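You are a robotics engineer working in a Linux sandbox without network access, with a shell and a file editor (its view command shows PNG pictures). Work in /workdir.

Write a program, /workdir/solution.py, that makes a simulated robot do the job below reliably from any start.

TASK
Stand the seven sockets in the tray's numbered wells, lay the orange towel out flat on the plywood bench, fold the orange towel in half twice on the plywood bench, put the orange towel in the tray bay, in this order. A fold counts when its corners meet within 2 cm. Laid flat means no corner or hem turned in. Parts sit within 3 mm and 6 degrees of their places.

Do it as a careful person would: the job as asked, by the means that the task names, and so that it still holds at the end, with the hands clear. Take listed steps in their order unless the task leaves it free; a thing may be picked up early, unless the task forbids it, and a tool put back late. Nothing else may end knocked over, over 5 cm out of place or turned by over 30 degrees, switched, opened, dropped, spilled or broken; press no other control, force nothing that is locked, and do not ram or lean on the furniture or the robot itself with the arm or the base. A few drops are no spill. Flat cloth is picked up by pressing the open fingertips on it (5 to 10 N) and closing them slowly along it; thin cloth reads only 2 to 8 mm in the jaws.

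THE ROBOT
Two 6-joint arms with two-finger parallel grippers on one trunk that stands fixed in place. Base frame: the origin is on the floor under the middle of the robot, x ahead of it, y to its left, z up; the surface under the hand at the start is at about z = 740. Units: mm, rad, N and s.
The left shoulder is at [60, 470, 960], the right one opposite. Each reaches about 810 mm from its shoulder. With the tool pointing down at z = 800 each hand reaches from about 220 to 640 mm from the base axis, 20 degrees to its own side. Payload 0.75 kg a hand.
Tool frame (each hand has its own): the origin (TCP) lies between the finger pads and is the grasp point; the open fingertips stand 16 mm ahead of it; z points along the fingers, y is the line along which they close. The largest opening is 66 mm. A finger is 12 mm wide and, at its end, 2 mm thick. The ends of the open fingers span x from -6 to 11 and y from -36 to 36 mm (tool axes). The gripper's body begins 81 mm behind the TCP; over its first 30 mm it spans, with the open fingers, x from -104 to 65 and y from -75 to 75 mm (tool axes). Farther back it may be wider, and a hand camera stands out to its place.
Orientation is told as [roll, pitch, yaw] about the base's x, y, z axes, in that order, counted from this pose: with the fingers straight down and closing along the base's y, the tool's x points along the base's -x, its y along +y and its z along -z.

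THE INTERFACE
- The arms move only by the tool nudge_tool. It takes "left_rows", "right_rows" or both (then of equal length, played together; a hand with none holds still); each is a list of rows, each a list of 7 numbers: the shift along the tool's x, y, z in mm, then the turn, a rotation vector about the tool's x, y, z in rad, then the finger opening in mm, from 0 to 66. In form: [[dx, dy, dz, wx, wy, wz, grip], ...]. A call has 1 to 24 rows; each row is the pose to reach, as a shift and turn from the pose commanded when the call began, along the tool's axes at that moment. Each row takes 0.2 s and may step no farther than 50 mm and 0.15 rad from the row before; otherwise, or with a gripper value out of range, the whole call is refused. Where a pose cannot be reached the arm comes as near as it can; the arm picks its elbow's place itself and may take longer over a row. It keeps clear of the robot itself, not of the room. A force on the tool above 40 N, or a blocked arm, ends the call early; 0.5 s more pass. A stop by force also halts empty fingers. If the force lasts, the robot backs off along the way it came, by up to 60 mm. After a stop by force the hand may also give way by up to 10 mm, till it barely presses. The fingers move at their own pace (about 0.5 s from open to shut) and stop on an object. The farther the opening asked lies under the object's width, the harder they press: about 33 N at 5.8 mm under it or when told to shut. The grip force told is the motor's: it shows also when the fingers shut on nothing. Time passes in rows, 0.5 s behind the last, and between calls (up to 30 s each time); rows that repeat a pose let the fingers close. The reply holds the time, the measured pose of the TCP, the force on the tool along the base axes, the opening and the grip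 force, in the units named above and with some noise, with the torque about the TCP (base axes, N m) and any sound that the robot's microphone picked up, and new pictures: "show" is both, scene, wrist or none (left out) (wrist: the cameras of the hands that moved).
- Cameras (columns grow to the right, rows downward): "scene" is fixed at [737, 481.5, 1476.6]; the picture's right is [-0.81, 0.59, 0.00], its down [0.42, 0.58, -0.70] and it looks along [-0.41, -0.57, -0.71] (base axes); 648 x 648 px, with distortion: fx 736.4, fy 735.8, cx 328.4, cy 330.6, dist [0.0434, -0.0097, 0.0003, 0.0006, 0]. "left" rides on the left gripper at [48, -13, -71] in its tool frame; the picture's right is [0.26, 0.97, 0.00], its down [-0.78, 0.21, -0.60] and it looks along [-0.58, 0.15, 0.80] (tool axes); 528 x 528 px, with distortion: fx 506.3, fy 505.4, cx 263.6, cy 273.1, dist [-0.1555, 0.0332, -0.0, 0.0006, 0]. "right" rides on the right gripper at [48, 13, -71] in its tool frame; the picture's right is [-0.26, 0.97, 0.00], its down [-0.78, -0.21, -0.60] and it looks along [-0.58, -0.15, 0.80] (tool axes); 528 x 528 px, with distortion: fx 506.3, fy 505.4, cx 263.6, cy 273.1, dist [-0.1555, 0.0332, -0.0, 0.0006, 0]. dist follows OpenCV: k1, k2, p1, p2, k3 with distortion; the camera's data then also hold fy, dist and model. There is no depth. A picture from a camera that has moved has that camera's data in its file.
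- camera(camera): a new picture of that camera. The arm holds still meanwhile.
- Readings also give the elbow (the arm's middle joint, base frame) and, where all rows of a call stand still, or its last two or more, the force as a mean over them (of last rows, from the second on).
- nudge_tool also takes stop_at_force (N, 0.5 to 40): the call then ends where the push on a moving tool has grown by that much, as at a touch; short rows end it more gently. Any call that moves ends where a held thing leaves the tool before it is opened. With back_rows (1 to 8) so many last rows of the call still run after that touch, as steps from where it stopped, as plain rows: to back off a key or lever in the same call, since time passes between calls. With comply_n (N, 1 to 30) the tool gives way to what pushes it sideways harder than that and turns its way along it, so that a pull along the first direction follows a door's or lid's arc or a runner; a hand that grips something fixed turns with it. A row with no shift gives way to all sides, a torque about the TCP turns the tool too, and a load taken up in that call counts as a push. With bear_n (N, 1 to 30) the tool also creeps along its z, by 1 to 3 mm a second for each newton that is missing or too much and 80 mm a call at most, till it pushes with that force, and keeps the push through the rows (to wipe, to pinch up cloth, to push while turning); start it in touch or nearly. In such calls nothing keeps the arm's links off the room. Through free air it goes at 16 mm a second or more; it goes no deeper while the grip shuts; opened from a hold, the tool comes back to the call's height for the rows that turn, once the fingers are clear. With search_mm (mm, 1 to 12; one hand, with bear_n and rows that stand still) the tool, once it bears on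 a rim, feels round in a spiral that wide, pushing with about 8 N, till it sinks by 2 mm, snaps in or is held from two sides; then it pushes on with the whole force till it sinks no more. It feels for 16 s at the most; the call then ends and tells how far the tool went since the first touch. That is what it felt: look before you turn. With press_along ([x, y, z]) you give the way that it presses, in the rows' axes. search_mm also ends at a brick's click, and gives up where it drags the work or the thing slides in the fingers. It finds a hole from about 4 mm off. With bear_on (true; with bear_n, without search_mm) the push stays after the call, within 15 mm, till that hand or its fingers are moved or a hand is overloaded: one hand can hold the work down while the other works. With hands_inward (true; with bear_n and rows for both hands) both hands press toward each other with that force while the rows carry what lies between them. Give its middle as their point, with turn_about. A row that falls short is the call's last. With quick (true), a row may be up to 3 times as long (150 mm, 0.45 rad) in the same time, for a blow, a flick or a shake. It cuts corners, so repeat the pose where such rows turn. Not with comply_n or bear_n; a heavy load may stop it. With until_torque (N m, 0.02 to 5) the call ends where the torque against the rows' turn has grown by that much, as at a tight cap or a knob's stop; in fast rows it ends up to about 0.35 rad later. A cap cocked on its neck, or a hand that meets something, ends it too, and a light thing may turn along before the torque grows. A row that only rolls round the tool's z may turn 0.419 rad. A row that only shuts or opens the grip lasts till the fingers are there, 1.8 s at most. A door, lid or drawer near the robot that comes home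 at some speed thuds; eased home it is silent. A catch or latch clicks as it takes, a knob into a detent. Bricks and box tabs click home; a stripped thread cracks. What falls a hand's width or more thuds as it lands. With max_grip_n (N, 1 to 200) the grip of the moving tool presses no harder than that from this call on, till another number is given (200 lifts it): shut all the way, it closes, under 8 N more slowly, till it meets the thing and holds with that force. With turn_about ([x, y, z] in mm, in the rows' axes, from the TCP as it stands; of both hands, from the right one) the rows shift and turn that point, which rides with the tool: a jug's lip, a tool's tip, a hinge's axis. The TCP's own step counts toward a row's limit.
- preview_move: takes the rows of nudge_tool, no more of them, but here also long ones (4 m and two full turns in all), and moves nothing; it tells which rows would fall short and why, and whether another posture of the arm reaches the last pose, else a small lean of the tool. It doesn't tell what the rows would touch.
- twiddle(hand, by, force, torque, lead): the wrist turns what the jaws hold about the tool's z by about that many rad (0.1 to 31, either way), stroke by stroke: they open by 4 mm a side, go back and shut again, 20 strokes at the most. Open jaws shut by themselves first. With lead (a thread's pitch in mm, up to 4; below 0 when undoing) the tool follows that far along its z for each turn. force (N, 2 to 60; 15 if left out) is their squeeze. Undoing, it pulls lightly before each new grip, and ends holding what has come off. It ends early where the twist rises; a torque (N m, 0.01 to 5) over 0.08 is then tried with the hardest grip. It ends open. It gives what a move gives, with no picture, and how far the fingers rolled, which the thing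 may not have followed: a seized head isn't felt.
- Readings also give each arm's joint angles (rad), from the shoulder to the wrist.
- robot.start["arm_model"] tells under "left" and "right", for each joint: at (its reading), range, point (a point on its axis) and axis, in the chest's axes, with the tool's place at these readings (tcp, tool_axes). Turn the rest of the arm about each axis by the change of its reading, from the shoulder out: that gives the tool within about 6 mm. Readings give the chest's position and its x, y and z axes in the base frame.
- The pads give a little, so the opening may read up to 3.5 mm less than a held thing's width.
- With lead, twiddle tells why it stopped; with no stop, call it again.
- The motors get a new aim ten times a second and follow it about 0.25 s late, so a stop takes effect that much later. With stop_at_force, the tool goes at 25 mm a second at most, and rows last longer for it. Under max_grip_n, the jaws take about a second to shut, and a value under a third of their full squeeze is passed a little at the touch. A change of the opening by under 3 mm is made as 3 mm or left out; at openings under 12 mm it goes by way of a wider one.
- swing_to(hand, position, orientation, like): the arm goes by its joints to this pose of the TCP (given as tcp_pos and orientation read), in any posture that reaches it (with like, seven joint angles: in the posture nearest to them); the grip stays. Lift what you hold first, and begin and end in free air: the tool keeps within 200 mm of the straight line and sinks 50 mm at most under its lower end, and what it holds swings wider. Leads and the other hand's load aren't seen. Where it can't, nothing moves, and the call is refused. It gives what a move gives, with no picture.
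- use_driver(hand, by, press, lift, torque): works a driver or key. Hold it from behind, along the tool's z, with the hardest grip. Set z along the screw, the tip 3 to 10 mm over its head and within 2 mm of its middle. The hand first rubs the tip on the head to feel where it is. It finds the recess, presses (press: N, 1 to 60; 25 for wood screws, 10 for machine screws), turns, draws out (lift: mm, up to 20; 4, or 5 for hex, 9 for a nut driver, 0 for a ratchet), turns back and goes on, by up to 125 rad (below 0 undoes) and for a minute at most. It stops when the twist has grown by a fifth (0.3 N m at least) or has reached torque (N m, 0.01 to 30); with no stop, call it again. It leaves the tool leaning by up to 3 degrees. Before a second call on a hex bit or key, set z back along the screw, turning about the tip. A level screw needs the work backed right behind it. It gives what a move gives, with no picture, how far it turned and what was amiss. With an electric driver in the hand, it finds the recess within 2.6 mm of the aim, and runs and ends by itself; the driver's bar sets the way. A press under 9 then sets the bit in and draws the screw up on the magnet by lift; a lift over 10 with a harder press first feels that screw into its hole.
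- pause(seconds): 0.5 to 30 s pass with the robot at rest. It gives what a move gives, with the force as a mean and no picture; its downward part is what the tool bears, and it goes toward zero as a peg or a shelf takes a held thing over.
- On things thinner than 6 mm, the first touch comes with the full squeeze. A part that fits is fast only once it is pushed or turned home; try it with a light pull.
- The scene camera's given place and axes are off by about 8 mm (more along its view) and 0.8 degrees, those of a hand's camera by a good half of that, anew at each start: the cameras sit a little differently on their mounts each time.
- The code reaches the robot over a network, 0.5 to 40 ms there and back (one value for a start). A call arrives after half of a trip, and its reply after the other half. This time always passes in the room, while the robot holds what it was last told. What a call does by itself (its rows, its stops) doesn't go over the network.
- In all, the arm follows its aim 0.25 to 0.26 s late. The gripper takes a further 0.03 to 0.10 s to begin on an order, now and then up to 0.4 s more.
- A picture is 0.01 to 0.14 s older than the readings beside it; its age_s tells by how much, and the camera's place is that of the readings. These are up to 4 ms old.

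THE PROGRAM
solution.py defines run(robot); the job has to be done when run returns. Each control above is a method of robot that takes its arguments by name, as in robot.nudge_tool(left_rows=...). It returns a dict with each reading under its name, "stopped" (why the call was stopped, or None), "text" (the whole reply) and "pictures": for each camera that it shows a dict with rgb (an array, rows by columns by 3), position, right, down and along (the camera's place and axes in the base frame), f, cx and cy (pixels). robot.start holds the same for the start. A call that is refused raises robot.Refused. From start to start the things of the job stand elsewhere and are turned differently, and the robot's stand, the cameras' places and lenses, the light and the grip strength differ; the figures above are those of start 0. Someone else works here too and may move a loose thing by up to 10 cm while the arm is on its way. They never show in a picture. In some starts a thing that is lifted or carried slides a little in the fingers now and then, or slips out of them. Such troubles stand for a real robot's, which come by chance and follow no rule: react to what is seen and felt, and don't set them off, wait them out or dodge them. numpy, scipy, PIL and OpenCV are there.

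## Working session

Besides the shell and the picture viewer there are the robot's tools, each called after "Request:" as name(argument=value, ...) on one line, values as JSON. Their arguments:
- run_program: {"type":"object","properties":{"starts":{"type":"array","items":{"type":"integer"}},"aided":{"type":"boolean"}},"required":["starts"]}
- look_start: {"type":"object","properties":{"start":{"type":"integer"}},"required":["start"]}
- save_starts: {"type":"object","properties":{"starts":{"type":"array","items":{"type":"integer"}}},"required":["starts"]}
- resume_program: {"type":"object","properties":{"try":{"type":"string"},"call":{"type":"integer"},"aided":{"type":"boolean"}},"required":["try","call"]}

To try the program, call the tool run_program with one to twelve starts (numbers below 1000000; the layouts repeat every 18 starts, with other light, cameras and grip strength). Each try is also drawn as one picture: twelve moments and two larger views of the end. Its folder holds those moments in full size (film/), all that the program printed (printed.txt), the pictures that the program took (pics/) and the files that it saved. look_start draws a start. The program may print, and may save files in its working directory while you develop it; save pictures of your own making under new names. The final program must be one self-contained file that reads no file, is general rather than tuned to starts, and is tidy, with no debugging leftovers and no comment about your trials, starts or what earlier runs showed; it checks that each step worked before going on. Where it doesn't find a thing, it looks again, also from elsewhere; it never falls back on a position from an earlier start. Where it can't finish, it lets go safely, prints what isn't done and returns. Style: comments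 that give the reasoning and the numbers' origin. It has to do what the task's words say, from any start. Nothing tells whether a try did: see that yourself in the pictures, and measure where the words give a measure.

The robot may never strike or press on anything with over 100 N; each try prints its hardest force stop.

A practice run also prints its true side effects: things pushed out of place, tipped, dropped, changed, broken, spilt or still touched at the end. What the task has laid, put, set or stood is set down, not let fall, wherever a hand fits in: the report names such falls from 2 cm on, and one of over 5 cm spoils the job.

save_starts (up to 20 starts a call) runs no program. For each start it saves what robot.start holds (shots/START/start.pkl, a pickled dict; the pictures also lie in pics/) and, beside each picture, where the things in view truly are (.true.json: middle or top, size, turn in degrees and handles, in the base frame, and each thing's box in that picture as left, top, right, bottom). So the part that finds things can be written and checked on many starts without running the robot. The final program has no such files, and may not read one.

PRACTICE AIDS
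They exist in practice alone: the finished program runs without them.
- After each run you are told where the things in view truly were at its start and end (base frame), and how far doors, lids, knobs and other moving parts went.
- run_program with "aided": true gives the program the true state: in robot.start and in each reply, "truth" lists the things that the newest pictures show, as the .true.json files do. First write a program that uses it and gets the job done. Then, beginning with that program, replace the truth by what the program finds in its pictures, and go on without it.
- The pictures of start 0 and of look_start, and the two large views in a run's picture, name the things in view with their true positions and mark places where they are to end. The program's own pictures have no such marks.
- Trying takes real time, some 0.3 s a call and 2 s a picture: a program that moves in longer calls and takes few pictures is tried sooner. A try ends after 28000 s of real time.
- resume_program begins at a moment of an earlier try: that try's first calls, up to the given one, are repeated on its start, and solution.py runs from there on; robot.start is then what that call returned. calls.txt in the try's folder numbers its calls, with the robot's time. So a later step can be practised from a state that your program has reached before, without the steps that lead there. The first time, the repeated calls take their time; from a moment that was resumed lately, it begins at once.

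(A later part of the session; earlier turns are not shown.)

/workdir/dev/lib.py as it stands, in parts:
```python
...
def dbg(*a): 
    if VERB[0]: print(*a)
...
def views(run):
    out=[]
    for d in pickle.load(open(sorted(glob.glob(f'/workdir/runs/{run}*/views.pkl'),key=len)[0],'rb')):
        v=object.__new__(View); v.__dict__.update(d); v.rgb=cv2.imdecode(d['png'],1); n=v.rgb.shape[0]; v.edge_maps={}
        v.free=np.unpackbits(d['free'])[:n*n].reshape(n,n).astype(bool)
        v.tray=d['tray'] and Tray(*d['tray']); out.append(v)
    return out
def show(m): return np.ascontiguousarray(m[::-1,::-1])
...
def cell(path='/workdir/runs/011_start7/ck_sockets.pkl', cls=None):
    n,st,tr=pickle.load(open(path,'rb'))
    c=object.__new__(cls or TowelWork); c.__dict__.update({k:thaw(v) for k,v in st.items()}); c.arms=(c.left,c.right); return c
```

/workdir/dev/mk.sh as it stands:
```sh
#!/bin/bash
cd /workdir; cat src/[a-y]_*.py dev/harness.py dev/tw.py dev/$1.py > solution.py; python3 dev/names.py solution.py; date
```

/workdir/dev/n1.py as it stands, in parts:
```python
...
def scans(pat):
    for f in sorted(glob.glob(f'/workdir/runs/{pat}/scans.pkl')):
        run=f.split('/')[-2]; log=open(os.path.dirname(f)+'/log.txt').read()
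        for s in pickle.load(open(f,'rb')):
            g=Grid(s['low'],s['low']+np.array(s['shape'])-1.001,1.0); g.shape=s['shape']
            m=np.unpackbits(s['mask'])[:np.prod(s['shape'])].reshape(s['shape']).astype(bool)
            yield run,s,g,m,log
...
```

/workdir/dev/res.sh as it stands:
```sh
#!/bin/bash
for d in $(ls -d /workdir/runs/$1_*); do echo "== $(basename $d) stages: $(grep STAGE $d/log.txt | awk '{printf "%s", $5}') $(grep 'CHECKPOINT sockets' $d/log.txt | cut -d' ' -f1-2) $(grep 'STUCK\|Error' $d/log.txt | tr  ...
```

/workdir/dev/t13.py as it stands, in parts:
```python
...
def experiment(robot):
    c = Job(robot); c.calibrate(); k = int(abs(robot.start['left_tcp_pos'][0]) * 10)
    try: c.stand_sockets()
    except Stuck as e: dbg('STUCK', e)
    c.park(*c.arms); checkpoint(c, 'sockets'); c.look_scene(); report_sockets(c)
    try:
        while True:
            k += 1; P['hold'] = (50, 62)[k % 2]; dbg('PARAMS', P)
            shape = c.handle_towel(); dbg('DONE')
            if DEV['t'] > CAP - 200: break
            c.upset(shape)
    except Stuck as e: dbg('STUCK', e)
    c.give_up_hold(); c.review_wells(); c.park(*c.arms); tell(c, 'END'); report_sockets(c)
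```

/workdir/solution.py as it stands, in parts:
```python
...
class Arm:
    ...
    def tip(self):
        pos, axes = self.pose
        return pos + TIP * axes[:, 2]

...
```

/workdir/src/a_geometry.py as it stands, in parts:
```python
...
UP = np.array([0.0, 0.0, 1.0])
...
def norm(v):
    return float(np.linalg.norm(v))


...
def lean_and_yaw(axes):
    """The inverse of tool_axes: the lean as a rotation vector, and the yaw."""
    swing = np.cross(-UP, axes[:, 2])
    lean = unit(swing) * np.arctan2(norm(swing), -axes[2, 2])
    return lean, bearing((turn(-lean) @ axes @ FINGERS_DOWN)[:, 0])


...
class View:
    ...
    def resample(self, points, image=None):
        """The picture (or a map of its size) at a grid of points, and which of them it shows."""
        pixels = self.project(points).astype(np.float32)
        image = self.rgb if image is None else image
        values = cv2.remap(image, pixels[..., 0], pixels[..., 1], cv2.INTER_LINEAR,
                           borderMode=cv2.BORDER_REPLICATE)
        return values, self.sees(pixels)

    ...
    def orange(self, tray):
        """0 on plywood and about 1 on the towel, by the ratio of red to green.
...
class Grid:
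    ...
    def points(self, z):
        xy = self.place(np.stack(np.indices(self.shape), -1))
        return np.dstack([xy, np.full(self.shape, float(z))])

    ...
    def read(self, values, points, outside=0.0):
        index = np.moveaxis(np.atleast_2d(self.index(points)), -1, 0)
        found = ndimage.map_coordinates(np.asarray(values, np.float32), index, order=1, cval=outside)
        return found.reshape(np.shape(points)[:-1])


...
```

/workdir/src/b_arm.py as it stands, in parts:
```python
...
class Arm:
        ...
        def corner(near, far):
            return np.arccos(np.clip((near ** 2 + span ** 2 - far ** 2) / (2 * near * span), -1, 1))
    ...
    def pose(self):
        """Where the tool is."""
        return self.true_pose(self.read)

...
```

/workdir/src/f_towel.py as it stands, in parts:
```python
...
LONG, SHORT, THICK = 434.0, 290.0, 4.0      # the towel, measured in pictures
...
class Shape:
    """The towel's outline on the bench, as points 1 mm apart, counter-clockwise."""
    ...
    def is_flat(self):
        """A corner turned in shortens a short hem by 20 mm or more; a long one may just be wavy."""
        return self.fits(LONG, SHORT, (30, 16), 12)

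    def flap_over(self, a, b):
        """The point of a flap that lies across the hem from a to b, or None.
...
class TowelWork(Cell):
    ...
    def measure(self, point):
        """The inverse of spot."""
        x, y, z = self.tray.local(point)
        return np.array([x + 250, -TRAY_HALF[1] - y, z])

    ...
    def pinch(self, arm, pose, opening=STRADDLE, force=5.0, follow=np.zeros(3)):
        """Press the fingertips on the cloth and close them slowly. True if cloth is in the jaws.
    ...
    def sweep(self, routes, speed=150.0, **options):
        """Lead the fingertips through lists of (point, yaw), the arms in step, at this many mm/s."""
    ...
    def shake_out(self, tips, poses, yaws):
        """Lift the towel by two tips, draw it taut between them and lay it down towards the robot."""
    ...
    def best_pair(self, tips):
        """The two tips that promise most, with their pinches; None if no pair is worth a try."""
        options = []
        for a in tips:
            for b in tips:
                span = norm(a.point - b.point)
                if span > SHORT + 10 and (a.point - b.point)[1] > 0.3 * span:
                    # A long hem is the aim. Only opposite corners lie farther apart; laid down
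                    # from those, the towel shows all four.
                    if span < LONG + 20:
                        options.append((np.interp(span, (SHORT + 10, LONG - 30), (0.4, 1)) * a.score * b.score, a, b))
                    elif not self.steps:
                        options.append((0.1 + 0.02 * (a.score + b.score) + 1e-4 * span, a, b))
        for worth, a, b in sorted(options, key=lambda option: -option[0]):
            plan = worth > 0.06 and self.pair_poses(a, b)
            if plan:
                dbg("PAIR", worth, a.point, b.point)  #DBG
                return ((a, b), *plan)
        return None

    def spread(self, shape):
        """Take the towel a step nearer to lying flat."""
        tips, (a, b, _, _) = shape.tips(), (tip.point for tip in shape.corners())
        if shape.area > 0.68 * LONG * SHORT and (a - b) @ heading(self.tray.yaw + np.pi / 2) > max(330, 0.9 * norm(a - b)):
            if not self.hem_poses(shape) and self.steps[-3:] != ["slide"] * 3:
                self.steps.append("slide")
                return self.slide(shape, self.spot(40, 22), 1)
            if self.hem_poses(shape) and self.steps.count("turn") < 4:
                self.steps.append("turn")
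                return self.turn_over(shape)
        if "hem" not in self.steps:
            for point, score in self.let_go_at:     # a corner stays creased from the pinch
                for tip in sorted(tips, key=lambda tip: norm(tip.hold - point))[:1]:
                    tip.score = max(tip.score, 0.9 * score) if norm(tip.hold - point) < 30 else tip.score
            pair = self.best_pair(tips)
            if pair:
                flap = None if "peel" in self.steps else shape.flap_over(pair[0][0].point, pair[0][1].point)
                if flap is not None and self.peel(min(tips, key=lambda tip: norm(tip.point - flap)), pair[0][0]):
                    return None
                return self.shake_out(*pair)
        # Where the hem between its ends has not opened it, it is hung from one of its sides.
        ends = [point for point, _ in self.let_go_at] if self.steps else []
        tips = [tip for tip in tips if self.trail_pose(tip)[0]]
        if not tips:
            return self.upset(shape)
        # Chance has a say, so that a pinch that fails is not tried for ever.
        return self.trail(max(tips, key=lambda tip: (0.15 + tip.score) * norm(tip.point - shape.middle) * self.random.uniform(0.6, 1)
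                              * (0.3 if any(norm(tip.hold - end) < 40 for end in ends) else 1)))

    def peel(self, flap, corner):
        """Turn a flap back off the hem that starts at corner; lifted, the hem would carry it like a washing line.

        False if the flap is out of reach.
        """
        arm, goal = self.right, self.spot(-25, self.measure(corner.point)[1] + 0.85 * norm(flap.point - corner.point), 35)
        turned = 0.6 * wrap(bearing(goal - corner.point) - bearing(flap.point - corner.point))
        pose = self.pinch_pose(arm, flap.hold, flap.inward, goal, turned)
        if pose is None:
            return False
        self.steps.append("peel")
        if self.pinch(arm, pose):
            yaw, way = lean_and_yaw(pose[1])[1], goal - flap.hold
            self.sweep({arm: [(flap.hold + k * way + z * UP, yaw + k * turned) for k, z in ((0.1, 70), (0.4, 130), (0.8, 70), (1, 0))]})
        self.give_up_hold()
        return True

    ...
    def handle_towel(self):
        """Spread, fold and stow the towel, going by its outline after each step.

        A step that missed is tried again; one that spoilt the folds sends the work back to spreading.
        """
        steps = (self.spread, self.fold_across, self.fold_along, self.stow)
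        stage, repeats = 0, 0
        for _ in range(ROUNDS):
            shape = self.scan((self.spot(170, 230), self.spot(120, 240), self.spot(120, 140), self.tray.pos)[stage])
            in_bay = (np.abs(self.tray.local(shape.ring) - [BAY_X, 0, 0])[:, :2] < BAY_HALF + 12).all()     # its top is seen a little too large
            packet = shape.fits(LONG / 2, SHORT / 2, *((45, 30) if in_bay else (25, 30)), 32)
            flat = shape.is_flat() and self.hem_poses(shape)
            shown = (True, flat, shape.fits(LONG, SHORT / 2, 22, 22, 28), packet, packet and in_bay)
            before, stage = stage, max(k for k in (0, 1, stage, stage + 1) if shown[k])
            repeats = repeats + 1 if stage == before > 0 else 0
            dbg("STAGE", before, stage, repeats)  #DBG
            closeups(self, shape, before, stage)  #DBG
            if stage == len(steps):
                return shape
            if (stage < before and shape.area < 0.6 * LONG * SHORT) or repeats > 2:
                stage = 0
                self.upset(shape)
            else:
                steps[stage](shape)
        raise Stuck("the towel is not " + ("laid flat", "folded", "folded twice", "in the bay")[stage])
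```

```bash
cd /workdir; python3 - <<'E'
p='src/f_towel.py'; s=open(p).read()
def rep(a,b):
    global s
    assert s.count(a)==1, a
    s=s.replace(a,b)
rep('''        if self.pinch(arm, pose):
            yaw, way = lean_and_yaw(pose[1])[1], goal - flap.hold
            self.sweep({arm: [(flap.hold + k * way + z * UP, yaw + k * turned) for k, z in ((0.1, 70), (0.4, 130), (0.8, 70), (1, 0))]})
''','''        if self.pinch(arm, pose):
            yaw, way = lean_and_yaw(pose[1])[1], goal - flap.hold
            self.sweep({arm: [(flap.hold + k * way + z * UP, yaw + k * turned) for k, z in ((0.1, 70), (0.4, 130), (0.8, 80), (1, 0))]})
''')
rep("0.85 * norm(flap.point - corner.point), 35)","0.85 * norm(flap.point - corner.point), 25)")
rep("elif not self.steps:",'elif "diagonal" not in self.steps:')
rep('''if "hem" not in self.steps:''','''if "hem" not in self.steps and self.steps.count("pair") < 4:''')
rep('''                return self.shake_out(*pair)
''','''                self.steps.append("pair")
                return self.shake_out(*pair)
''')
rep('''        # Where the hem between its ends has not opened it, it is hung from one of its sides.
        ends = [point for point, _ in self.let_go_at] if self.steps else []
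''','''        # What stays rolled up along a diagonal is hung from one of its sides.
        ends = [point for point, _ in self.let_go_at] if self.steps[-1:] == ["diagonal"] else []
''')
rep('''            dbg("STAGE", before, stage, repeats)  #DBG
''','''            self.steps, self.let_go_at = ([], []) if stage else (self.steps, self.let_go_at)
            dbg("STAGE", before, stage, repeats, self.steps)  #DBG
''')
open(p,'w').write(s)
E
cd dev; sed "s/^P = .*/P = {'dx': 30, 'dy': 6, 'fx': 5, 'fy': 34, 'hold': 55}; CAP = 1150/; s/k += 1; P\['hold'\] = (50, 62)\[k % 2\]; dbg('PARAMS', P)/pass/" t13.py > t15.py; ./mk.sh t15; cd ..; python3 -c "import solution"
cd dev; cat > n3.py <<'E'
# offline dry run of spread() decisions on saved scans
from n1 import *
class Stop(Exception): pass
for run0 in sys.argv[1:]:
    c=cell(f'/workdir/runs/{run0}/ck_sockets.pkl'); c.random=np.random.default_rng(0); V=views(run0); prev=0
    for name in ('slide','turn_over','shake_out','trail','upset'):
        setattr(c,name,lambda *a,name=name: print('   ',name,[c.measure(t.point)[:2].round() for t in (a[0] if name=='shake_out' else [a[0]] if name=='trail' else [])],end=''))
    c.pinch=lambda *a: (print('    peel',end=''),False)[1]; c.give_up_hold=lambda: None
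    blue=None
    for run,s,g,m,log in scans(run0):
        vs=[v for v in V if v.tag=='scan' and prev<v.call<=s['call']]; prev=s['call']; pts=g.points(744)
        blue=np.zeros(g.shape,bool) if blue is None else blue
        for v in vs:
            o,seen=v.resample(pts,v.orange(c.tray)); r,_,b=cv2.split(cv2.blur(v.resample(pts)[0],(5,5)).astype(float)); blue=np.where(seen&(o<.3),.75*b>r+5,blue)
        blue=ndimage.binary_opening(blue,iterations=3); c.shirt=g,blue
        sh=Shape(g,m,vs); c.steps=[]; c.let_go_at=[]; t=time.time()
        print(run[9:],s['call'],f'{sh.area/LONG/SHORT:.2f}',blue.sum(),sh.is_flat(),end=''); c.spread(sh); print(f'  {time.time()-t:.1f}s')
    cv2.imwrite(f'/tmp/b{run0}.png',show(blue.astype(np.uint8)*255)[::3,::3])
E
python3 n3.py 042_start41 042_start61 2>&1 | sed 's/array//g' | tail -32
```

```text
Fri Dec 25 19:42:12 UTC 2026
41 231 0.26 2242 False    trail [([127., 255.])]  0.0s
41 246 0.43 4199 False    peel  0.0s
41 271 0.45 25824 False    shake_out [([94., 12.]), ([ 41., 547.])]  0.0s
41 297 0.95 23844 False    slide []  0.0s
41 312 1.01 24807 True    slide []  0.0s
41 329 0.99 28708 True    turn_over []  0.0s
41 357 0.92 29446 False    turn_over []  0.0s
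41 376 0.41 31656 False    shake_out [([46., 14.]), ([320., 450.])]  0.0s
41 405 0.60 33377 False    peel  0.0s
41 430 0.44 31855 False    trail [([56., 36.])]  0.0s
41 447 0.42 34462 False    peel  0.0s
41 474 0.62 34893 False    peel  0.0s
41 499 0.43 33142 False    trail [([205., 269.])]  0.0s
41 518 0.43 36219 False    peel  0.0s
41 546 0.62 37207 False    peel  0.0s
61 240 0.26 7804 False    trail [([ 93., 189.])]  0.0s
61 254 0.48 7857 False    peel  0.0s
61 278 0.47 24492 False    trail [([284., 356.])]  0.1s
61 304 0.70 42270 False    turn_over []  0.0s
61 319 0.36 42202 False    shake_out [([68., -0.]), ([294., 454.])]  0.0s
61 343 0.51 41142 False    peel  0.1s
61 368 0.41 44978 False    shake_out [([53., 37.]), ([259., 492.])]  0.0s
61 385 0.43 44446 False    shake_out [([ 66., -12.]), ([459., 309.])]  0.0s
61 417 0.60 46446 False    peel  0.1s
61 445 0.44 46040 False    peel  0.0s
61 462 0.46 45098 False    peel  0.0s
61 486 0.53 45071 False    shake_out [([52., 12.]), ([ 75., 507.])]  0.0s
61 511 0.49 46003 False    shake_out [([64., 31.]), ([248., 483.])]  0.1s
61 526 0.41 44988 False    peel  0.0s
```

```bash
cd /workdir; python3 - <<'E'
p='src/f_towel.py'; s=open(p).read()
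a='''flap = None if "peel" in self.steps else shape.flap_over(pair[0][0].point, pair[0][1].point)'''
assert a in s
s=s.replace(a,'''flap = shape.flap_over(*(tip.point for tip in pair[0])) if self.steps[-1:] == ["diagonal"] else None''')
open(p,'w').write(s)
E
dev/mk.sh t15 && python3 -c "import solution"; python3 -m pyflakes solution.py 2>/dev/null | head
```

```text
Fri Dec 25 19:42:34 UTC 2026
```

Request:
run_program(starts=[79,67,57,65,59,55], aided=true)

```text
start 79: the program ran to its end; ended at 1207 s after 615 calls; force stops 0; side effects: none; picture: runs/043_start79/film.png
truly, at the start (base frame, mm): eleven millimetre socket middle [296.0, -11.0, 758.0], turned 20.0 degrees; thirteen millimetre socket middle [345.0, -321.0, 759.0], turned 14.0 degrees; fifteen millimetre socket middle [342.0, 53.0, 760.0], turned 80.0 degrees; seventeen millimetre socket middle [289.0, 154.0, 760.0], turned -101.0 degrees; nineteen millimetre socket middle [296.0, 104.0, 761.0], turned 170.0 degrees; twenty-two millimetre socket middle [310.0, -58.0, 762.0], turned -64.0 degrees; twenty-four millimetre socket middle [311.0, -169.0, 762.0], turned 144.0 degrees; orange towel middle [505.0, -298.0, 760.0], its own corners [[544.0, -317.0, 743.0], [581.0, -206.0, 743.0], [344.0, -308.0, 743.0], [519.0, -434.0, 743.0]], 27% lying open; plywood bench top [600.0, -140.0, 740.0], turned 90.0 degrees; tray bay top [527.0, 23.0, 748.0], turned -90.0 degrees; call-out tray middle [502.0, 23.0, 760.0], turned -90.0 degrees; red tape gun middle [459.0, 269.0, 769.0], turned 2.0 degrees
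truly, at the end (base frame, mm): eleven millimetre socket middle [403.0, 171.0, 766.0], turned 41.0 degrees; thirteen millimetre socket middle [405.0, 140.0, 767.0], turned 11.0 degrees; fifteen millimetre socket middle [407.0, 107.0, 768.0], turned 71.0 degrees; seventeen millimetre socket middle [409.0, 70.0, 768.0], turned -79.0 degrees; nineteen millimetre socket middle [411.0, 29.0, 769.0], turned -177.0 degrees; twenty-two millimetre socket middle [414.0, -14.0, 770.0], turned -65.0 degrees; twenty-four millimetre socket middle [416.0, -61.0, 770.0], turned 139.0 degrees; orange towel middle [368.0, -379.0, 747.0], its own corners [[311.0, -643.0, 743.0], [515.0, -489.0, 743.0], [311.0, -118.0, 767.0], [517.0, -260.0, 748.0]], 58% lying open; plywood bench top [600.0, -140.0, 740.0], turned 90.0 degrees; tray bay top [535.0, 59.0, 748.0], turned -87.0 degrees; brown carton right bottom flap middle [370.0, 440.0, 744.0], turned to -0.0 degrees (shut 90.0, open 0.0); brown carton back bottom flap middle [366.0, 475.0, 751.0], turned to 0.0 degrees (shut 90.0, open 0.0); brown carton right wall middle [455.0, 440.0, 744.0], turned to 2.0 degrees (shut 90.0, open 0.0); brown carton back wall middle [455.0, 475.0, 751.0], turned to 178.0 degrees (shut 90.0, open 0.0); red tape gun middle [459.0, 269.0, 769.0], turned 2.0 degrees; brown carton right top flap middle [540.0, 440.0, 744.0], turned to -0.0 degrees (shut 90.0, open 0.0)
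truly, parts that move: brown carton right bottom flap turns from 90 (shut) to 0 (open) degrees: -0 at the start, -0 to -0 on the way, -0 at the end; brown carton back bottom flap turns from 90 (shut) to 0 (open) degrees: 0 at the start, 0 to 0 on the way, 0 at the end; brown carton right wall turns from 90 (shut) to 0 (open) degrees: 2 at the start, 2 to 2 on the way, 2 at the end; brown carton back wall turns from 90 (shut) to 0 (open) degrees: 178 at the start, 178 to 178 on the way, 178 at the end; brown carton back top flap turns from 90 (shut) to 0 (open) degrees: 0 at the start, 0 to 0 on the way, 0 at the end; brown carton left wall turns from 90 (shut) to 0 (open) degrees: 2 at the start, 2 to 2 on the way, 2 at the end; brown carton right top flap turns from 90 (shut) to 0 (open) degrees: -0 at the start, -0 to -0 on the way, -0 at the end

start 67: the program ran to its end; ended at 1211 s after 639 calls; force stops 0; side effects: none; picture: runs/043_start67/film.png
truly, at the start (base frame, mm): eleven millimetre socket middle [301.0, 3.0, 758.0], turned 15.0 degrees; thirteen millimetre socket middle [299.0, -65.0, 759.0], turned 82.0 degrees; fifteen millimetre socket middle [304.0, 151.0, 760.0], turned 153.0 degrees; seventeen millimetre socket middle [314.0, 211.0, 760.0], turned -66.0 degrees; nineteen millimetre socket middle [284.0, 56.0, 761.0], turned 141.0 degrees; twenty-two millimetre socket middle [384.0, -125.0, 762.0], turned -111.0 degrees; twenty-four millimetre socket middle [304.0, -127.0, 762.0], turned -112.0 degrees; orange towel middle [533.0, -265.0, 762.0], its own corners [[567.0, -297.0, 743.0], [624.0, -198.0, 743.0], [384.0, -265.0, 744.0], [549.0, -397.0, 743.0]], 26% lying open; plywood bench top [600.0, -90.0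, 740.0], turned 90.0 degrees; tray bay top [527.0, 73.0, 748.0], turned -90.0 degrees; call-out tray middle [502.0, 73.0, 760.0], turned -90.0 degrees; red tape gun middle [459.0, 319.0, 769.0], turned 2.0 degrees; blue t-shirt middle [476.0, -693.0, 768.0], its own corners (two of the hem, then the upper outer ends) [[391.0, -694.0, 741.0], [502.0, -656.0, 741.0], [375.0, -833.0, 748.0], [429.0, -572.0, 741.0]], the middle of its top edge [619.0, -757.0, 742.0], 21% lying open
truly, at the end (base frame, mm): eleven millimetre socket middle [401.0, 197.0, 766.0], turned 44.0 degrees; thirteen millimetre socket middle [401.0, 165.0, 767.0], turned 90.0 degrees; fifteen millimetre socket middle [401.0, 130.0, 768.0], turned 165.0 degrees; seventeen millimetre socket middle [401.0, 94.0, 768.0], turned -84.0 degrees; nineteen millimetre socket middle [401.0, 53.0, 769.0], turned 128.0 degrees; twenty-two millimetre socket middle [400.0, 9.0, 770.0], turned -104.0 degrees; twenty-four millimetre socket middle [401.0, -36.0, 770.0], turned -100.0 degrees; orange towel middle [395.0, -330.0, 747.0], its own corners [[555.0, -424.0, 743.0], [309.0, -581.0, 746.0], [538.0, -221.0, 743.0], [299.0, -78.0, 761.0]], 58% lying open; plywood bench top [600.0, -90.0, 740.0], turned 90.0 degrees; tray bay top [526.0, 75.0, 748.0], turned -90.0 degrees; red tape gun middle [459.0, 319.0, 769.0], turned 2.0 degrees; blue t-shirt middle [476.0, -693.0, 768.0], its own corners (two of the hem, then the upper outer ends) [[391.0, -694.0, 741.0], [502.0, -656.0, 741.0], [375.0, -833.0, 748.0], [429.0, -572.0, 741.0]], the middle of its top edge [619.0, -757.0, 742.0], 21% lying open; call-out tray middle [500.0, 75.0, 760.0], turned -90.0 degrees
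truly, parts that move: brown carton right top flap turns from 90 (shut) to 0 (open) degrees: -0 at the start, -0 to -0 on the way, -0 at the end; brown carton back top flap turns from 90 (shut) to 0 (open) degrees: 0 at the start, 0 to 0 on the way, 0 at the end; brown carton right bottom flap turns from 90 (shut) to 0 (open) degrees: -0 at the start, -0 to -0 on the way, -0 at the end; brown carton back bottom flap turns from 90 (shut) to 0 (open) degrees: 0 at the start, 0 to 0 on the way, 0 at the end; brown carton right wall turns from 90 (shut) to 0 (open) degrees: 2 at the start, 2 to 2 on the way, 2 at the end; brown carton back wall turns from 90 (shut) to 0 (open) degrees: 178 at the start, 178 to 178 on the way, 178 at the end; brown carton front bottom flap turns from 90 (shut) to 0 (open) degrees: 0 at the start, 0 to 0 on the way, 0 at the end

start 57: the program ran to its end; ended at 1170 s after 597 calls; force stops 1, the hardest at 40 N; side effects: none; picture: runs/043_start57/film.png
truly, at the start (base frame, mm): eleven millimetre socket middle [291.0, 93.0, 758.0], turned -165.0 degrees; thirteen millimetre socket middle [324.0, 54.0, 759.0], turned 177.0 degrees; fifteen millimetre socket middle [271.0, 303.0, 760.0], turned -110.0 degrees; seventeen millimetre socket middle [333.0, 156.0, 760.0], turned -46.0 degrees; nineteen millimetre socket middle [320.0, 232.0, 761.0], turned 81.0 degrees; twenty-two millimetre socket middle [316.0, -1.0, 762.0], turned -114.0 degrees; twenty-four millimetre socket middle [359.0, -68.0, 762.0], turned -68.0 degrees; orange towel middle [504.0, -214.0, 760.0], its own corners [[540.0, -242.0, 743.0], [603.0, -150.0, 743.0], [352.0, -153.0, 743.0], [487.0, -349.0, 749.0]], 28% lying open; plywood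 bench top [600.0, -40.0, 740.0], turned 90.0 degrees; tray bay top [527.0, 123.0, 748.0], turned -90.0 degrees; call-out tray middle [502.0, 123.0, 760.0], turned -90.0 degrees; red tape gun middle [458.0, 369.0, 769.0], turned 2.0 degrees
truly, at the end (base frame, mm): eleven millimetre socket middle [402.0, 245.0, 766.0], turned -131.0 degrees; thirteen millimetre socket middle [402.0, 214.0, 767.0], turned -165.0 degrees; fifteen millimetre socket middle [403.0, 180.0, 768.0], turned -123.0 degrees; seventeen millimetre socket middle [402.0, 141.0, 768.0], turned -43.0 degrees; nineteen millimetre socket middle [403.0, 103.0, 769.0], turned 70.0 degrees; twenty-two millimetre socket middle [402.0, 58.0, 770.0], turned -114.0 degrees; twenty-four millimetre socket middle [402.0, 13.0, 770.0], turned -59.0 degrees; orange towel middle [358.0, -283.0, 747.0], its own corners [[532.0, -361.0, 743.0], [306.0, -544.0, 743.0], [491.0, -207.0, 745.0], [264.0, -32.0, 753.0]], 60% lying open; plywood bench top [600.0, -40.0, 740.0], turned 90.0 degrees; tray bay top [527.0, 123.0, 748.0], turned -90.0 degrees; red tape gun middle [458.0, 369.0, 769.0], turned 2.0 degrees; blue t-shirt middle [477.0, -642.0, 768.0], its own corners (two of the hem, then the upper outer ends) [[391.0, -643.0, 741.0], [502.0, -606.0, 741.0], [376.0, -783.0, 748.0], [435.0, -507.0, 741.0]], the middle of its top edge [619.0, -706.0, 742.0], 22% lying open; call-out tray middle [502.0, 123.0, 760.0], turned -90.0 degrees
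truly, parts that move: brown carton back top flap turns from 90 (shut) to 0 (open) degrees: 0 at the start, 0 to 0 on the way, 0 at the end; brown carton right wall turns from 90 (shut) to 0 (open) degrees: 2 at the start, 2 to 2 on the way, 2 at the end; brown carton back wall turns from 90 (shut) to 0 (open) degrees: 178 at the start, 178 to 178 on the way, 178 at the end; brown carton right bottom flap turns from 90 (shut) to 0 (open) degrees: -0 at the start, -0 to -0 on the way, -0 at the end; brown carton back bottom flap turns from 90 (shut) to 0 (open) degrees: 0 at the start, 0 to 0 on the way, 0 at the end

start 65: the program ran to its end; ended at 1182 s after 642 calls; force stops 0; side effects: none; picture: runs/043_start65/film.png
truly, at the start (base frame, mm): eleven millimetre socket middle [373.0, 64.0, 758.0], turned -134.0 degrees; thirteen millimetre socket middle [321.0, -17.0, 759.0], turned 43.0 degrees; fifteen millimetre socket middle [348.0, 115.0, 760.0], turned 88.0 degrees; seventeen millimetre socket middle [387.0, 107.0, 760.0], turned 180.0 degrees; nineteen millimetre socket middle [349.0, 161.0, 761.0], turned 49.0 degrees; twenty-two millimetre socket middle [382.0, 5.0, 762.0], turned 97.0 degrees; twenty-four millimetre socket middle [386.0, -213.0, 762.0], turned 0.0 degrees; orange towel middle [527.0, -201.0, 762.0], its own corners [[557.0, -231.0, 743.0], [619.0, -133.0, 743.0], [378.0, -192.0, 744.0], [561.0, -327.0, 743.0]], 25% lying open; plywood bench top [650.0, -40.0, 740.0], turned 90.0 degrees; tray bay top [577.0, 123.0, 748.0], turned -90.0 degrees; call-out tray middle [552.0, 123.0, 760.0], turned -90.0 degrees; red tape gun middle [509.0, 369.0, 769.0], turned 2.0 degrees
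truly, at the end (base frame, mm): eleven millimetre socket middle [453.0, 244.0, 766.0], turned -121.0 degrees; thirteen millimetre socket middle [452.0, 214.0, 767.0], turned 75.0 degrees; fifteen millimetre socket middle [454.0, 178.0, 768.0], turned 79.0 degrees; seventeen millimetre socket middle [453.0, 142.0, 768.0], turned -178.0 degrees; nineteen millimetre socket middle [452.0, 102.0, 769.0], turned 53.0 degrees; twenty-two millimetre socket middle [452.0, 60.0, 770.0], turned 107.0 degrees; twenty-four millimetre socket middle [452.0, 11.0, 770.0], turned 179.0 degrees; orange towel middle [534.0, -229.0, 753.0], its own corners [[465.0, -196.0, 743.0], [352.0, -48.0, 743.0], [520.0, -380.0, 743.0], [741.0, -362.0, 755.0]], 41% lying open; plywood bench top [650.0, -40.0, 740.0], turned 90.0 degrees; tray bay top [577.0, 123.0, 748.0], turned -90.0 degrees; red tape gun middle [509.0, 369.0, 769.0], turned 2.0 degrees; blue t-shirt middle [526.0, -643.0, 768.0], its own corners (two of the hem, then the upper outer ends) [[441.0, -644.0, 741.0], [552.0, -606.0, 741.0], [425.0, -783.0, 748.0], [479.0, -522.0, 741.0]], the middle of its top edge [669.0, -707.0, 742.0], 21% lying open; call-out tray middle [552.0, 123.0, 760.0], turned -90.0 degrees
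truly, parts that move: brown carton back top flap turns from 90 (shut) to 0 (open) degrees: 0 at the start, 0 to 0 on the way, 0 at the end; brown carton right wall turns from 90 (shut) to 0 (open) degrees: 2 at the start, 2 to 2 on the way, 2 at the end; brown carton back wall turns from 90 (shut) to 0 (open) degrees: 178 at the start, 178 to 178 on the way, 178 at the end; brown carton right bottom flap turns from 90 (shut) to 0 (open) degrees: -0 at the start, -0 to -0 on the way, -0 at the end; brown carton back bottom flap turns from 90 (shut) to 0 (open) degrees: 0 at the start, 0 to 0 on the way, 0 at the end; brown carton right top flap turns from 90 (shut) to 0 (open) degrees: -0 at the start, -0 to -0 on the way, -0 at the end

start 59: the program ran to its end; ended at 1240 s after 617 calls; force stops 0; side effects: none; picture: runs/043_start59/film.png
truly, at the start (base frame, mm): eleven millimetre socket middle [397.0, -36.0, 758.0], turned -58.0 degrees; thirteen millimetre socket middle [324.0, 151.0, 759.0], turned 146.0 degrees; fifteen millimetre socket middle [278.0, 187.0, 760.0], turned 63.0 degrees; seventeen millimetre socket middle [319.0, 313.0, 760.0], turned 11.0 degrees; nineteen millimetre socket middle [333.0, 208.0, 761.0], turned -94.0 degrees; twenty-two millimetre socket middle [314.0, 96.0, 762.0], turned -91.0 degrees; twenty-four millimetre socket middle [306.0, -30.0, 762.0], turned -78.0 degrees; orange towel middle [526.0, -178.0, 762.0], its own corners [[566.0, -189.0, 743.0], [585.0, -76.0, 743.0], [380.0, -226.0, 744.0], [587.0, -298.0, 743.0]], 26% lying open; plywood bench top [600.0, 10.0, 740.0], turned 90.0 degrees; tray bay top [527.0, 173.0, 748.0], turned -90.0 degrees; call-out tray middle [502.0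, 173.0, 760.0], turned -90.0 degrees; red tape gun middle [459.0, 419.0, 769.0], turned 2.0 degrees
truly, at the end (base frame, mm): eleven millimetre socket middle [404.0, 298.0, 766.0], turned -34.0 degrees; thirteen millimetre socket middle [404.0, 266.0, 767.0], turned 140.0 degrees; fifteen millimetre socket middle [404.0, 231.0, 768.0], turned 60.0 degrees; seventeen millimetre socket middle [403.0, 195.0, 768.0], turned 9.0 degrees; nineteen millimetre socket middle [403.0, 156.0, 769.0], turned -96.0 degrees; twenty-two millimetre socket middle [402.0, 112.0, 770.0], turned -83.0 degrees; twenty-four millimetre socket middle [402.0, 65.0, 770.0], turned -67.0 degrees; orange towel middle [357.0, -213.0, 747.0], its own corners [[311.0, -435.0, 746.0], [251.0, -409.0, 743.0], [297.0, 12.0, 752.0], [296.0, -6.0, 743.0]], 53% lying open; plywood bench top [600.0, 10.0, 740.0], turned 90.0 degrees; tray bay top [528.0, 175.0, 748.0], turned -90.0 degrees; red tape gun middle [459.0, 419.0, 769.0], turned 2.0 degrees; brown carton right bottom flap middle [370.0, 590.0, 744.0], turned to -0.0 degrees (shut 90.0, open 0.0); blue t-shirt middle [476.0, -593.0, 768.0], its own corners (two of the hem, then the upper outer ends) [[391.0, -594.0, 741.0], [502.0, -556.0, 741.0], [375.0, -733.0, 748.0], [429.0, -472.0, 741.0]], the middle of its top edge [619.0, -657.0, 742.0], 21% lying open; brown carton back bottom flap middle [366.0, 625.0, 751.0], turned to 0.0 degrees (shut 90.0, open 0.0); brown carton back wall middle [455.0, 625.0, 751.0], turned to 178.0 degrees (shut 90.0, open 0.0); call-out tray middle [503.0, 175.0, 760.0], turned -90.0 degrees
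truly, parts that move: brown carton right bottom flap turns from 90 (shut) to 0 (open) degrees: -0 at the start, -0 to -0 on the way, -0 at the end; brown carton back bottom flap turns from 90 (shut) to 0 (open) degrees: 0 at the start, 0 to 0 on the way, 0 at the end; brown carton back wall turns from 90 (shut) to 0 (open) degrees: 178 at the start, 178 to 178 on the way, 178 at the end; brown carton back top flap turns from 90 (shut) to 0 (open) degrees: 0 at the start, 0 to 0 on the way, 0 at the end; brown carton right wall turns from 90 (shut) to 0 (open) degrees: 2 at the start, 2 to 2 on the way, 2 at the end

start 55: the program ran to its end; ended at 1169 s after 573 calls; force stops 0; side effects: none; picture: runs/043_start55/film.png
truly, at the start (base frame, mm): eleven millimetre socket middle [325.0, -151.0, 758.0], turned 42.0 degrees; thirteen millimetre socket middle [272.0, 320.0, 759.0], turned -174.0 degrees; fifteen millimetre socket middle [273.0, 426.0, 760.0], turned 55.0 degrees; seventeen millimetre socket middle [322.0, 289.0, 760.0], turned 128.0 degrees; nineteen millimetre socket middle [371.0, 16.0, 761.0], turned -147.0 degrees; twenty-two millimetre socket middle [329.0, 212.0, 762.0], turned 25.0 degrees; twenty-four millimetre socket middle [307.0, 53.0, 762.0], turned 67.0 degrees; orange towel middle [518.0, -94.0, 760.0], its own corners [[552.0, -121.0, 743.0], [616.0, -29.0, 743.0], [364.0, -40.0, 743.0], [504.0, -233.0, 749.0]], 28% lying open; plywood bench top [600.0, 60.0, 740.0], turned 90.0 degrees; tray bay top [527.0, 223.0, 748.0], turned -90.0 degrees; call-out tray middle [502.0, 223.0, 760.0], turned -90.0 degrees
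truly, at the end (base frame, mm): eleven millimetre socket middle [402.0, 345.0, 766.0], turned 49.0 degrees; thirteen millimetre socket middle [402.0, 313.0, 767.0], turned -163.0 degrees; fifteen millimetre socket middle [402.0, 280.0, 768.0], turned 0.0 degrees; seventeen millimetre socket middle [402.0, 243.0, 768.0], turned 127.0 degrees; nineteen millimetre socket middle [402.0, 203.0, 769.0], turned -130.0 degrees; twenty-two millimetre socket middle [402.0, 160.0, 770.0], turned 21.0 degrees; twenty-four millimetre socket middle [402.0, 113.0, 770.0], turned 84.0 degrees; orange towel middle [454.0, -156.0, 750.0], its own corners [[316.0, 68.0, 756.0], [451.0, -97.0, 743.0], [597.0, -351.0, 743.0], [568.0, -152.0, 743.0]], 51% lying open; plywood bench top [600.0, 60.0, 740.0], turned 90.0 degrees; tray bay top [527.0, 223.0, 748.0], turned -90.0 degrees; red tape gun middle [458.0, 469.0, 769.0], turned 2.0 degrees; blue t-shirt middle [477.0, -542.0, 768.0], its own corners (two of the hem, then the upper outer ends) [[391.0, -543.0, 741.0], [502.0, -506.0, 741.0], [376.0, -683.0, 748.0], [429.0, -421.0, 741.0]], the middle of its top edge [619.0, -606.0, 742.0], 21% lying open; call-out tray middle [502.0, 223.0, 760.0], turned -90.0 degrees; brown carton right bottom flap middle [370.0, 640.0, 744.0], turned to -0.0 degrees (shut 90.0, open 0.0); brown carton back bottom flap middle [366.0, 675.0, 751.0], turned to 0.0 degrees (shut 90.0, open 0.0); brown carton right wall middle [455.0, 640.0, 744.0], turned to 2.0 degrees (shut 90.0, open 0.0)
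truly, parts that move: brown carton right bottom flap turns from 90 (shut) to 0 (open) degrees: -0 at the start, -0 to -0 on the way, -0 at the end; brown carton right wall turns from 90 (shut) to 0 (open) degrees: 2 at the start, 2 to 2 on the way, 2 at the end; brown carton back bottom flap turns from 90 (shut) to 0 (open) degrees: 0 at the start, 0 to 0 on the way, 0 at the end; brown carton right top flap turns from 90 (shut) to 0 (open) degrees: -0 at the start, -0 to -0 on the way, -0 at the end; brown carton back wall turns from 90 (shut) to 0 (open) degrees: 178 at the start, 178 to 178 on the way, 178 at the end
```

```bash
cd /workdir/dev; ./res.sh 043; grep -ah "SOCKETS" ../runs/043*/log.txt | cut -c1-170; python3 sc.py -n 8 043_start79 043_start67 043_start57 043_start65 043_start59 043_start55
```

```text
== 043_start55 stages: 0001000000010000 [209 270s] [564 1155s] STUCK time 
[308 520s] RESULT1 [[324,176,5],[80,18,3],[-14,106,2],[280,81,4]] top 781
[503 1010s] RESULT1 [[43,35,3],[107,24,39],[96,452,15],[47,466,5]] top 779
== 043_start57 stages: 000000001000000000 [224 317s] [589 1157s] STUCK time 
[440 756s] RESULT1 [[125,454,16],[35,453,4],[29,24,5],[94,24,21]] top 762
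== 043_start59 stages: 0001000000000010 [202 261s] [609 1228s] STUCK time 
[328 554s] RESULT1 [[62,476,3],[51,455,6],[50,26,10],[52,42,3]] top 779
[603 1213s] RESULT1 [[58,465,6],[-2,439,3],[44,18,12],[43,36,3]] top 759
== 043_start65 stages: 0000012300000000000 [224 289s] [634 1168s] STUCK time 
[385 617s] RESULT1 [[4,443,7],[30,467,4],[15,31,3],[23,20,14]] top 759
[409 654s] RESULT2 [[19,6,4],[39,4,13],[16,35,3],[24,24,3]] top 781
[432 695s] RESULT3 [[191,-251,12],[208,-254,20],[162,-104,62],[202,-241,11]] top 802
== 043_start67 stages: 00012300000000000000 [225 288s] [630 1195s] STUCK time 
[345 533s] RESULT1 [[46,467,6],[17,449,3],[31,24,12],[32,31,3]] top 758
[370 574s] RESULT2 [[46,51,44],[35,10,19],[31,26,11],[32,34,3]] top 788
[399 628s] RESULT3 [[192,-21,38],[209,-259,18],[200,-246,11],[210,-190,11]] top 802
== 043_start79 stages: 000000000000100000 [234 311s] [601 1182s] STUCK time 
[523 964s] RESULT1 [[-2,480,5],[30,504,3],[-2,69,3],[6,64,9]] top 758
[211 270s] SOCKETS 11:1.7/0 13:1.1/0 15:1.9/0 17:1.8/0 19:1.8/0 22:2.0/0 24:1.7/0 [502.0, 223.0, 760.0] -90.00
[573 1169s] SOCKETS 11:1.7/0 13:1.1/0 15:1.9/0 17:1.8/0 19:1.8/0 22:2.0/0 24:1.7/0 [502.0, 223.0, 760.0] -90.00
[226 317s] SOCKETS 11:1.7/0 13:1.8/0 15:1.6/0 17:1.1/0 19:1.5/0 22:1.2/0 24:1.7/0 [502.0, 123.0, 760.0] -90.00
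[597 1170s] SOCKETS 11:1.7/0 13:1.8/0 15:1.6/0 17:1.1/0 19:1.5/0 22:1.2/0 24:1.7/0 [502.0, 123.0, 760.0] -90.00
[204 261s] SOCKETS 11:2.4/0 13:1.4/0 15:1.6/0 17:2.7/0 19:2.7/0 22:2.6/0 24:3.1/0 [503.0, 175.0, 760.0] -90.00
[617 1239s] SOCKETS 11:2.4/0 13:1.4/0 15:0.7/0 17:1.8/0 19:2.7/0 22:2.6/0 24:2.4/0 [503.0, 175.0, 760.0] -90.00
[226 289s] SOCKETS 11:0.6/0 13:1.8/0 15:1.2/0 17:0.5/0 19:1.1/0 22:2.0/0 24:1.3/0 [552.0, 123.0, 760.0] -90.00
[642 1182s] SOCKETS 11:0.6/0 13:1.8/0 15:1.2/0 17:0.5/0 19:1.1/0 22:2.0/0 24:1.3/0 [552.0, 123.0, 760.0] -90.00
[227 288s] SOCKETS 11:1.4/0 13:0.4/0 15:0.7/0 17:0.5/0 19:0.5/0 22:1.8/0 24:0.6/0 [500.0, 75.0, 760.0] -90.00
[639 1211s] SOCKETS 11:1.4/0 13:0.4/0 15:0.7/0 17:0.5/0 19:0.5/0 22:1.8/0 24:0.6/0 [500.0, 75.0, 760.0] -90.00
[236 311s] SOCKETS 11:1.2/0 13:1.5/0 15:1.6/0 17:1.5/0 19:1.1/0 22:1.3/0 24:2.1/0 [502.0, 25.0, 760.0] -90.00
[615 1207s] SOCKETS 11:2.3/0 13:1.9/0 15:1.4/0 17:1.2/0 19:1.8/0 22:1.4/0 24:2.0/0 [510.0, 57.0, 760.0] -87.00
```

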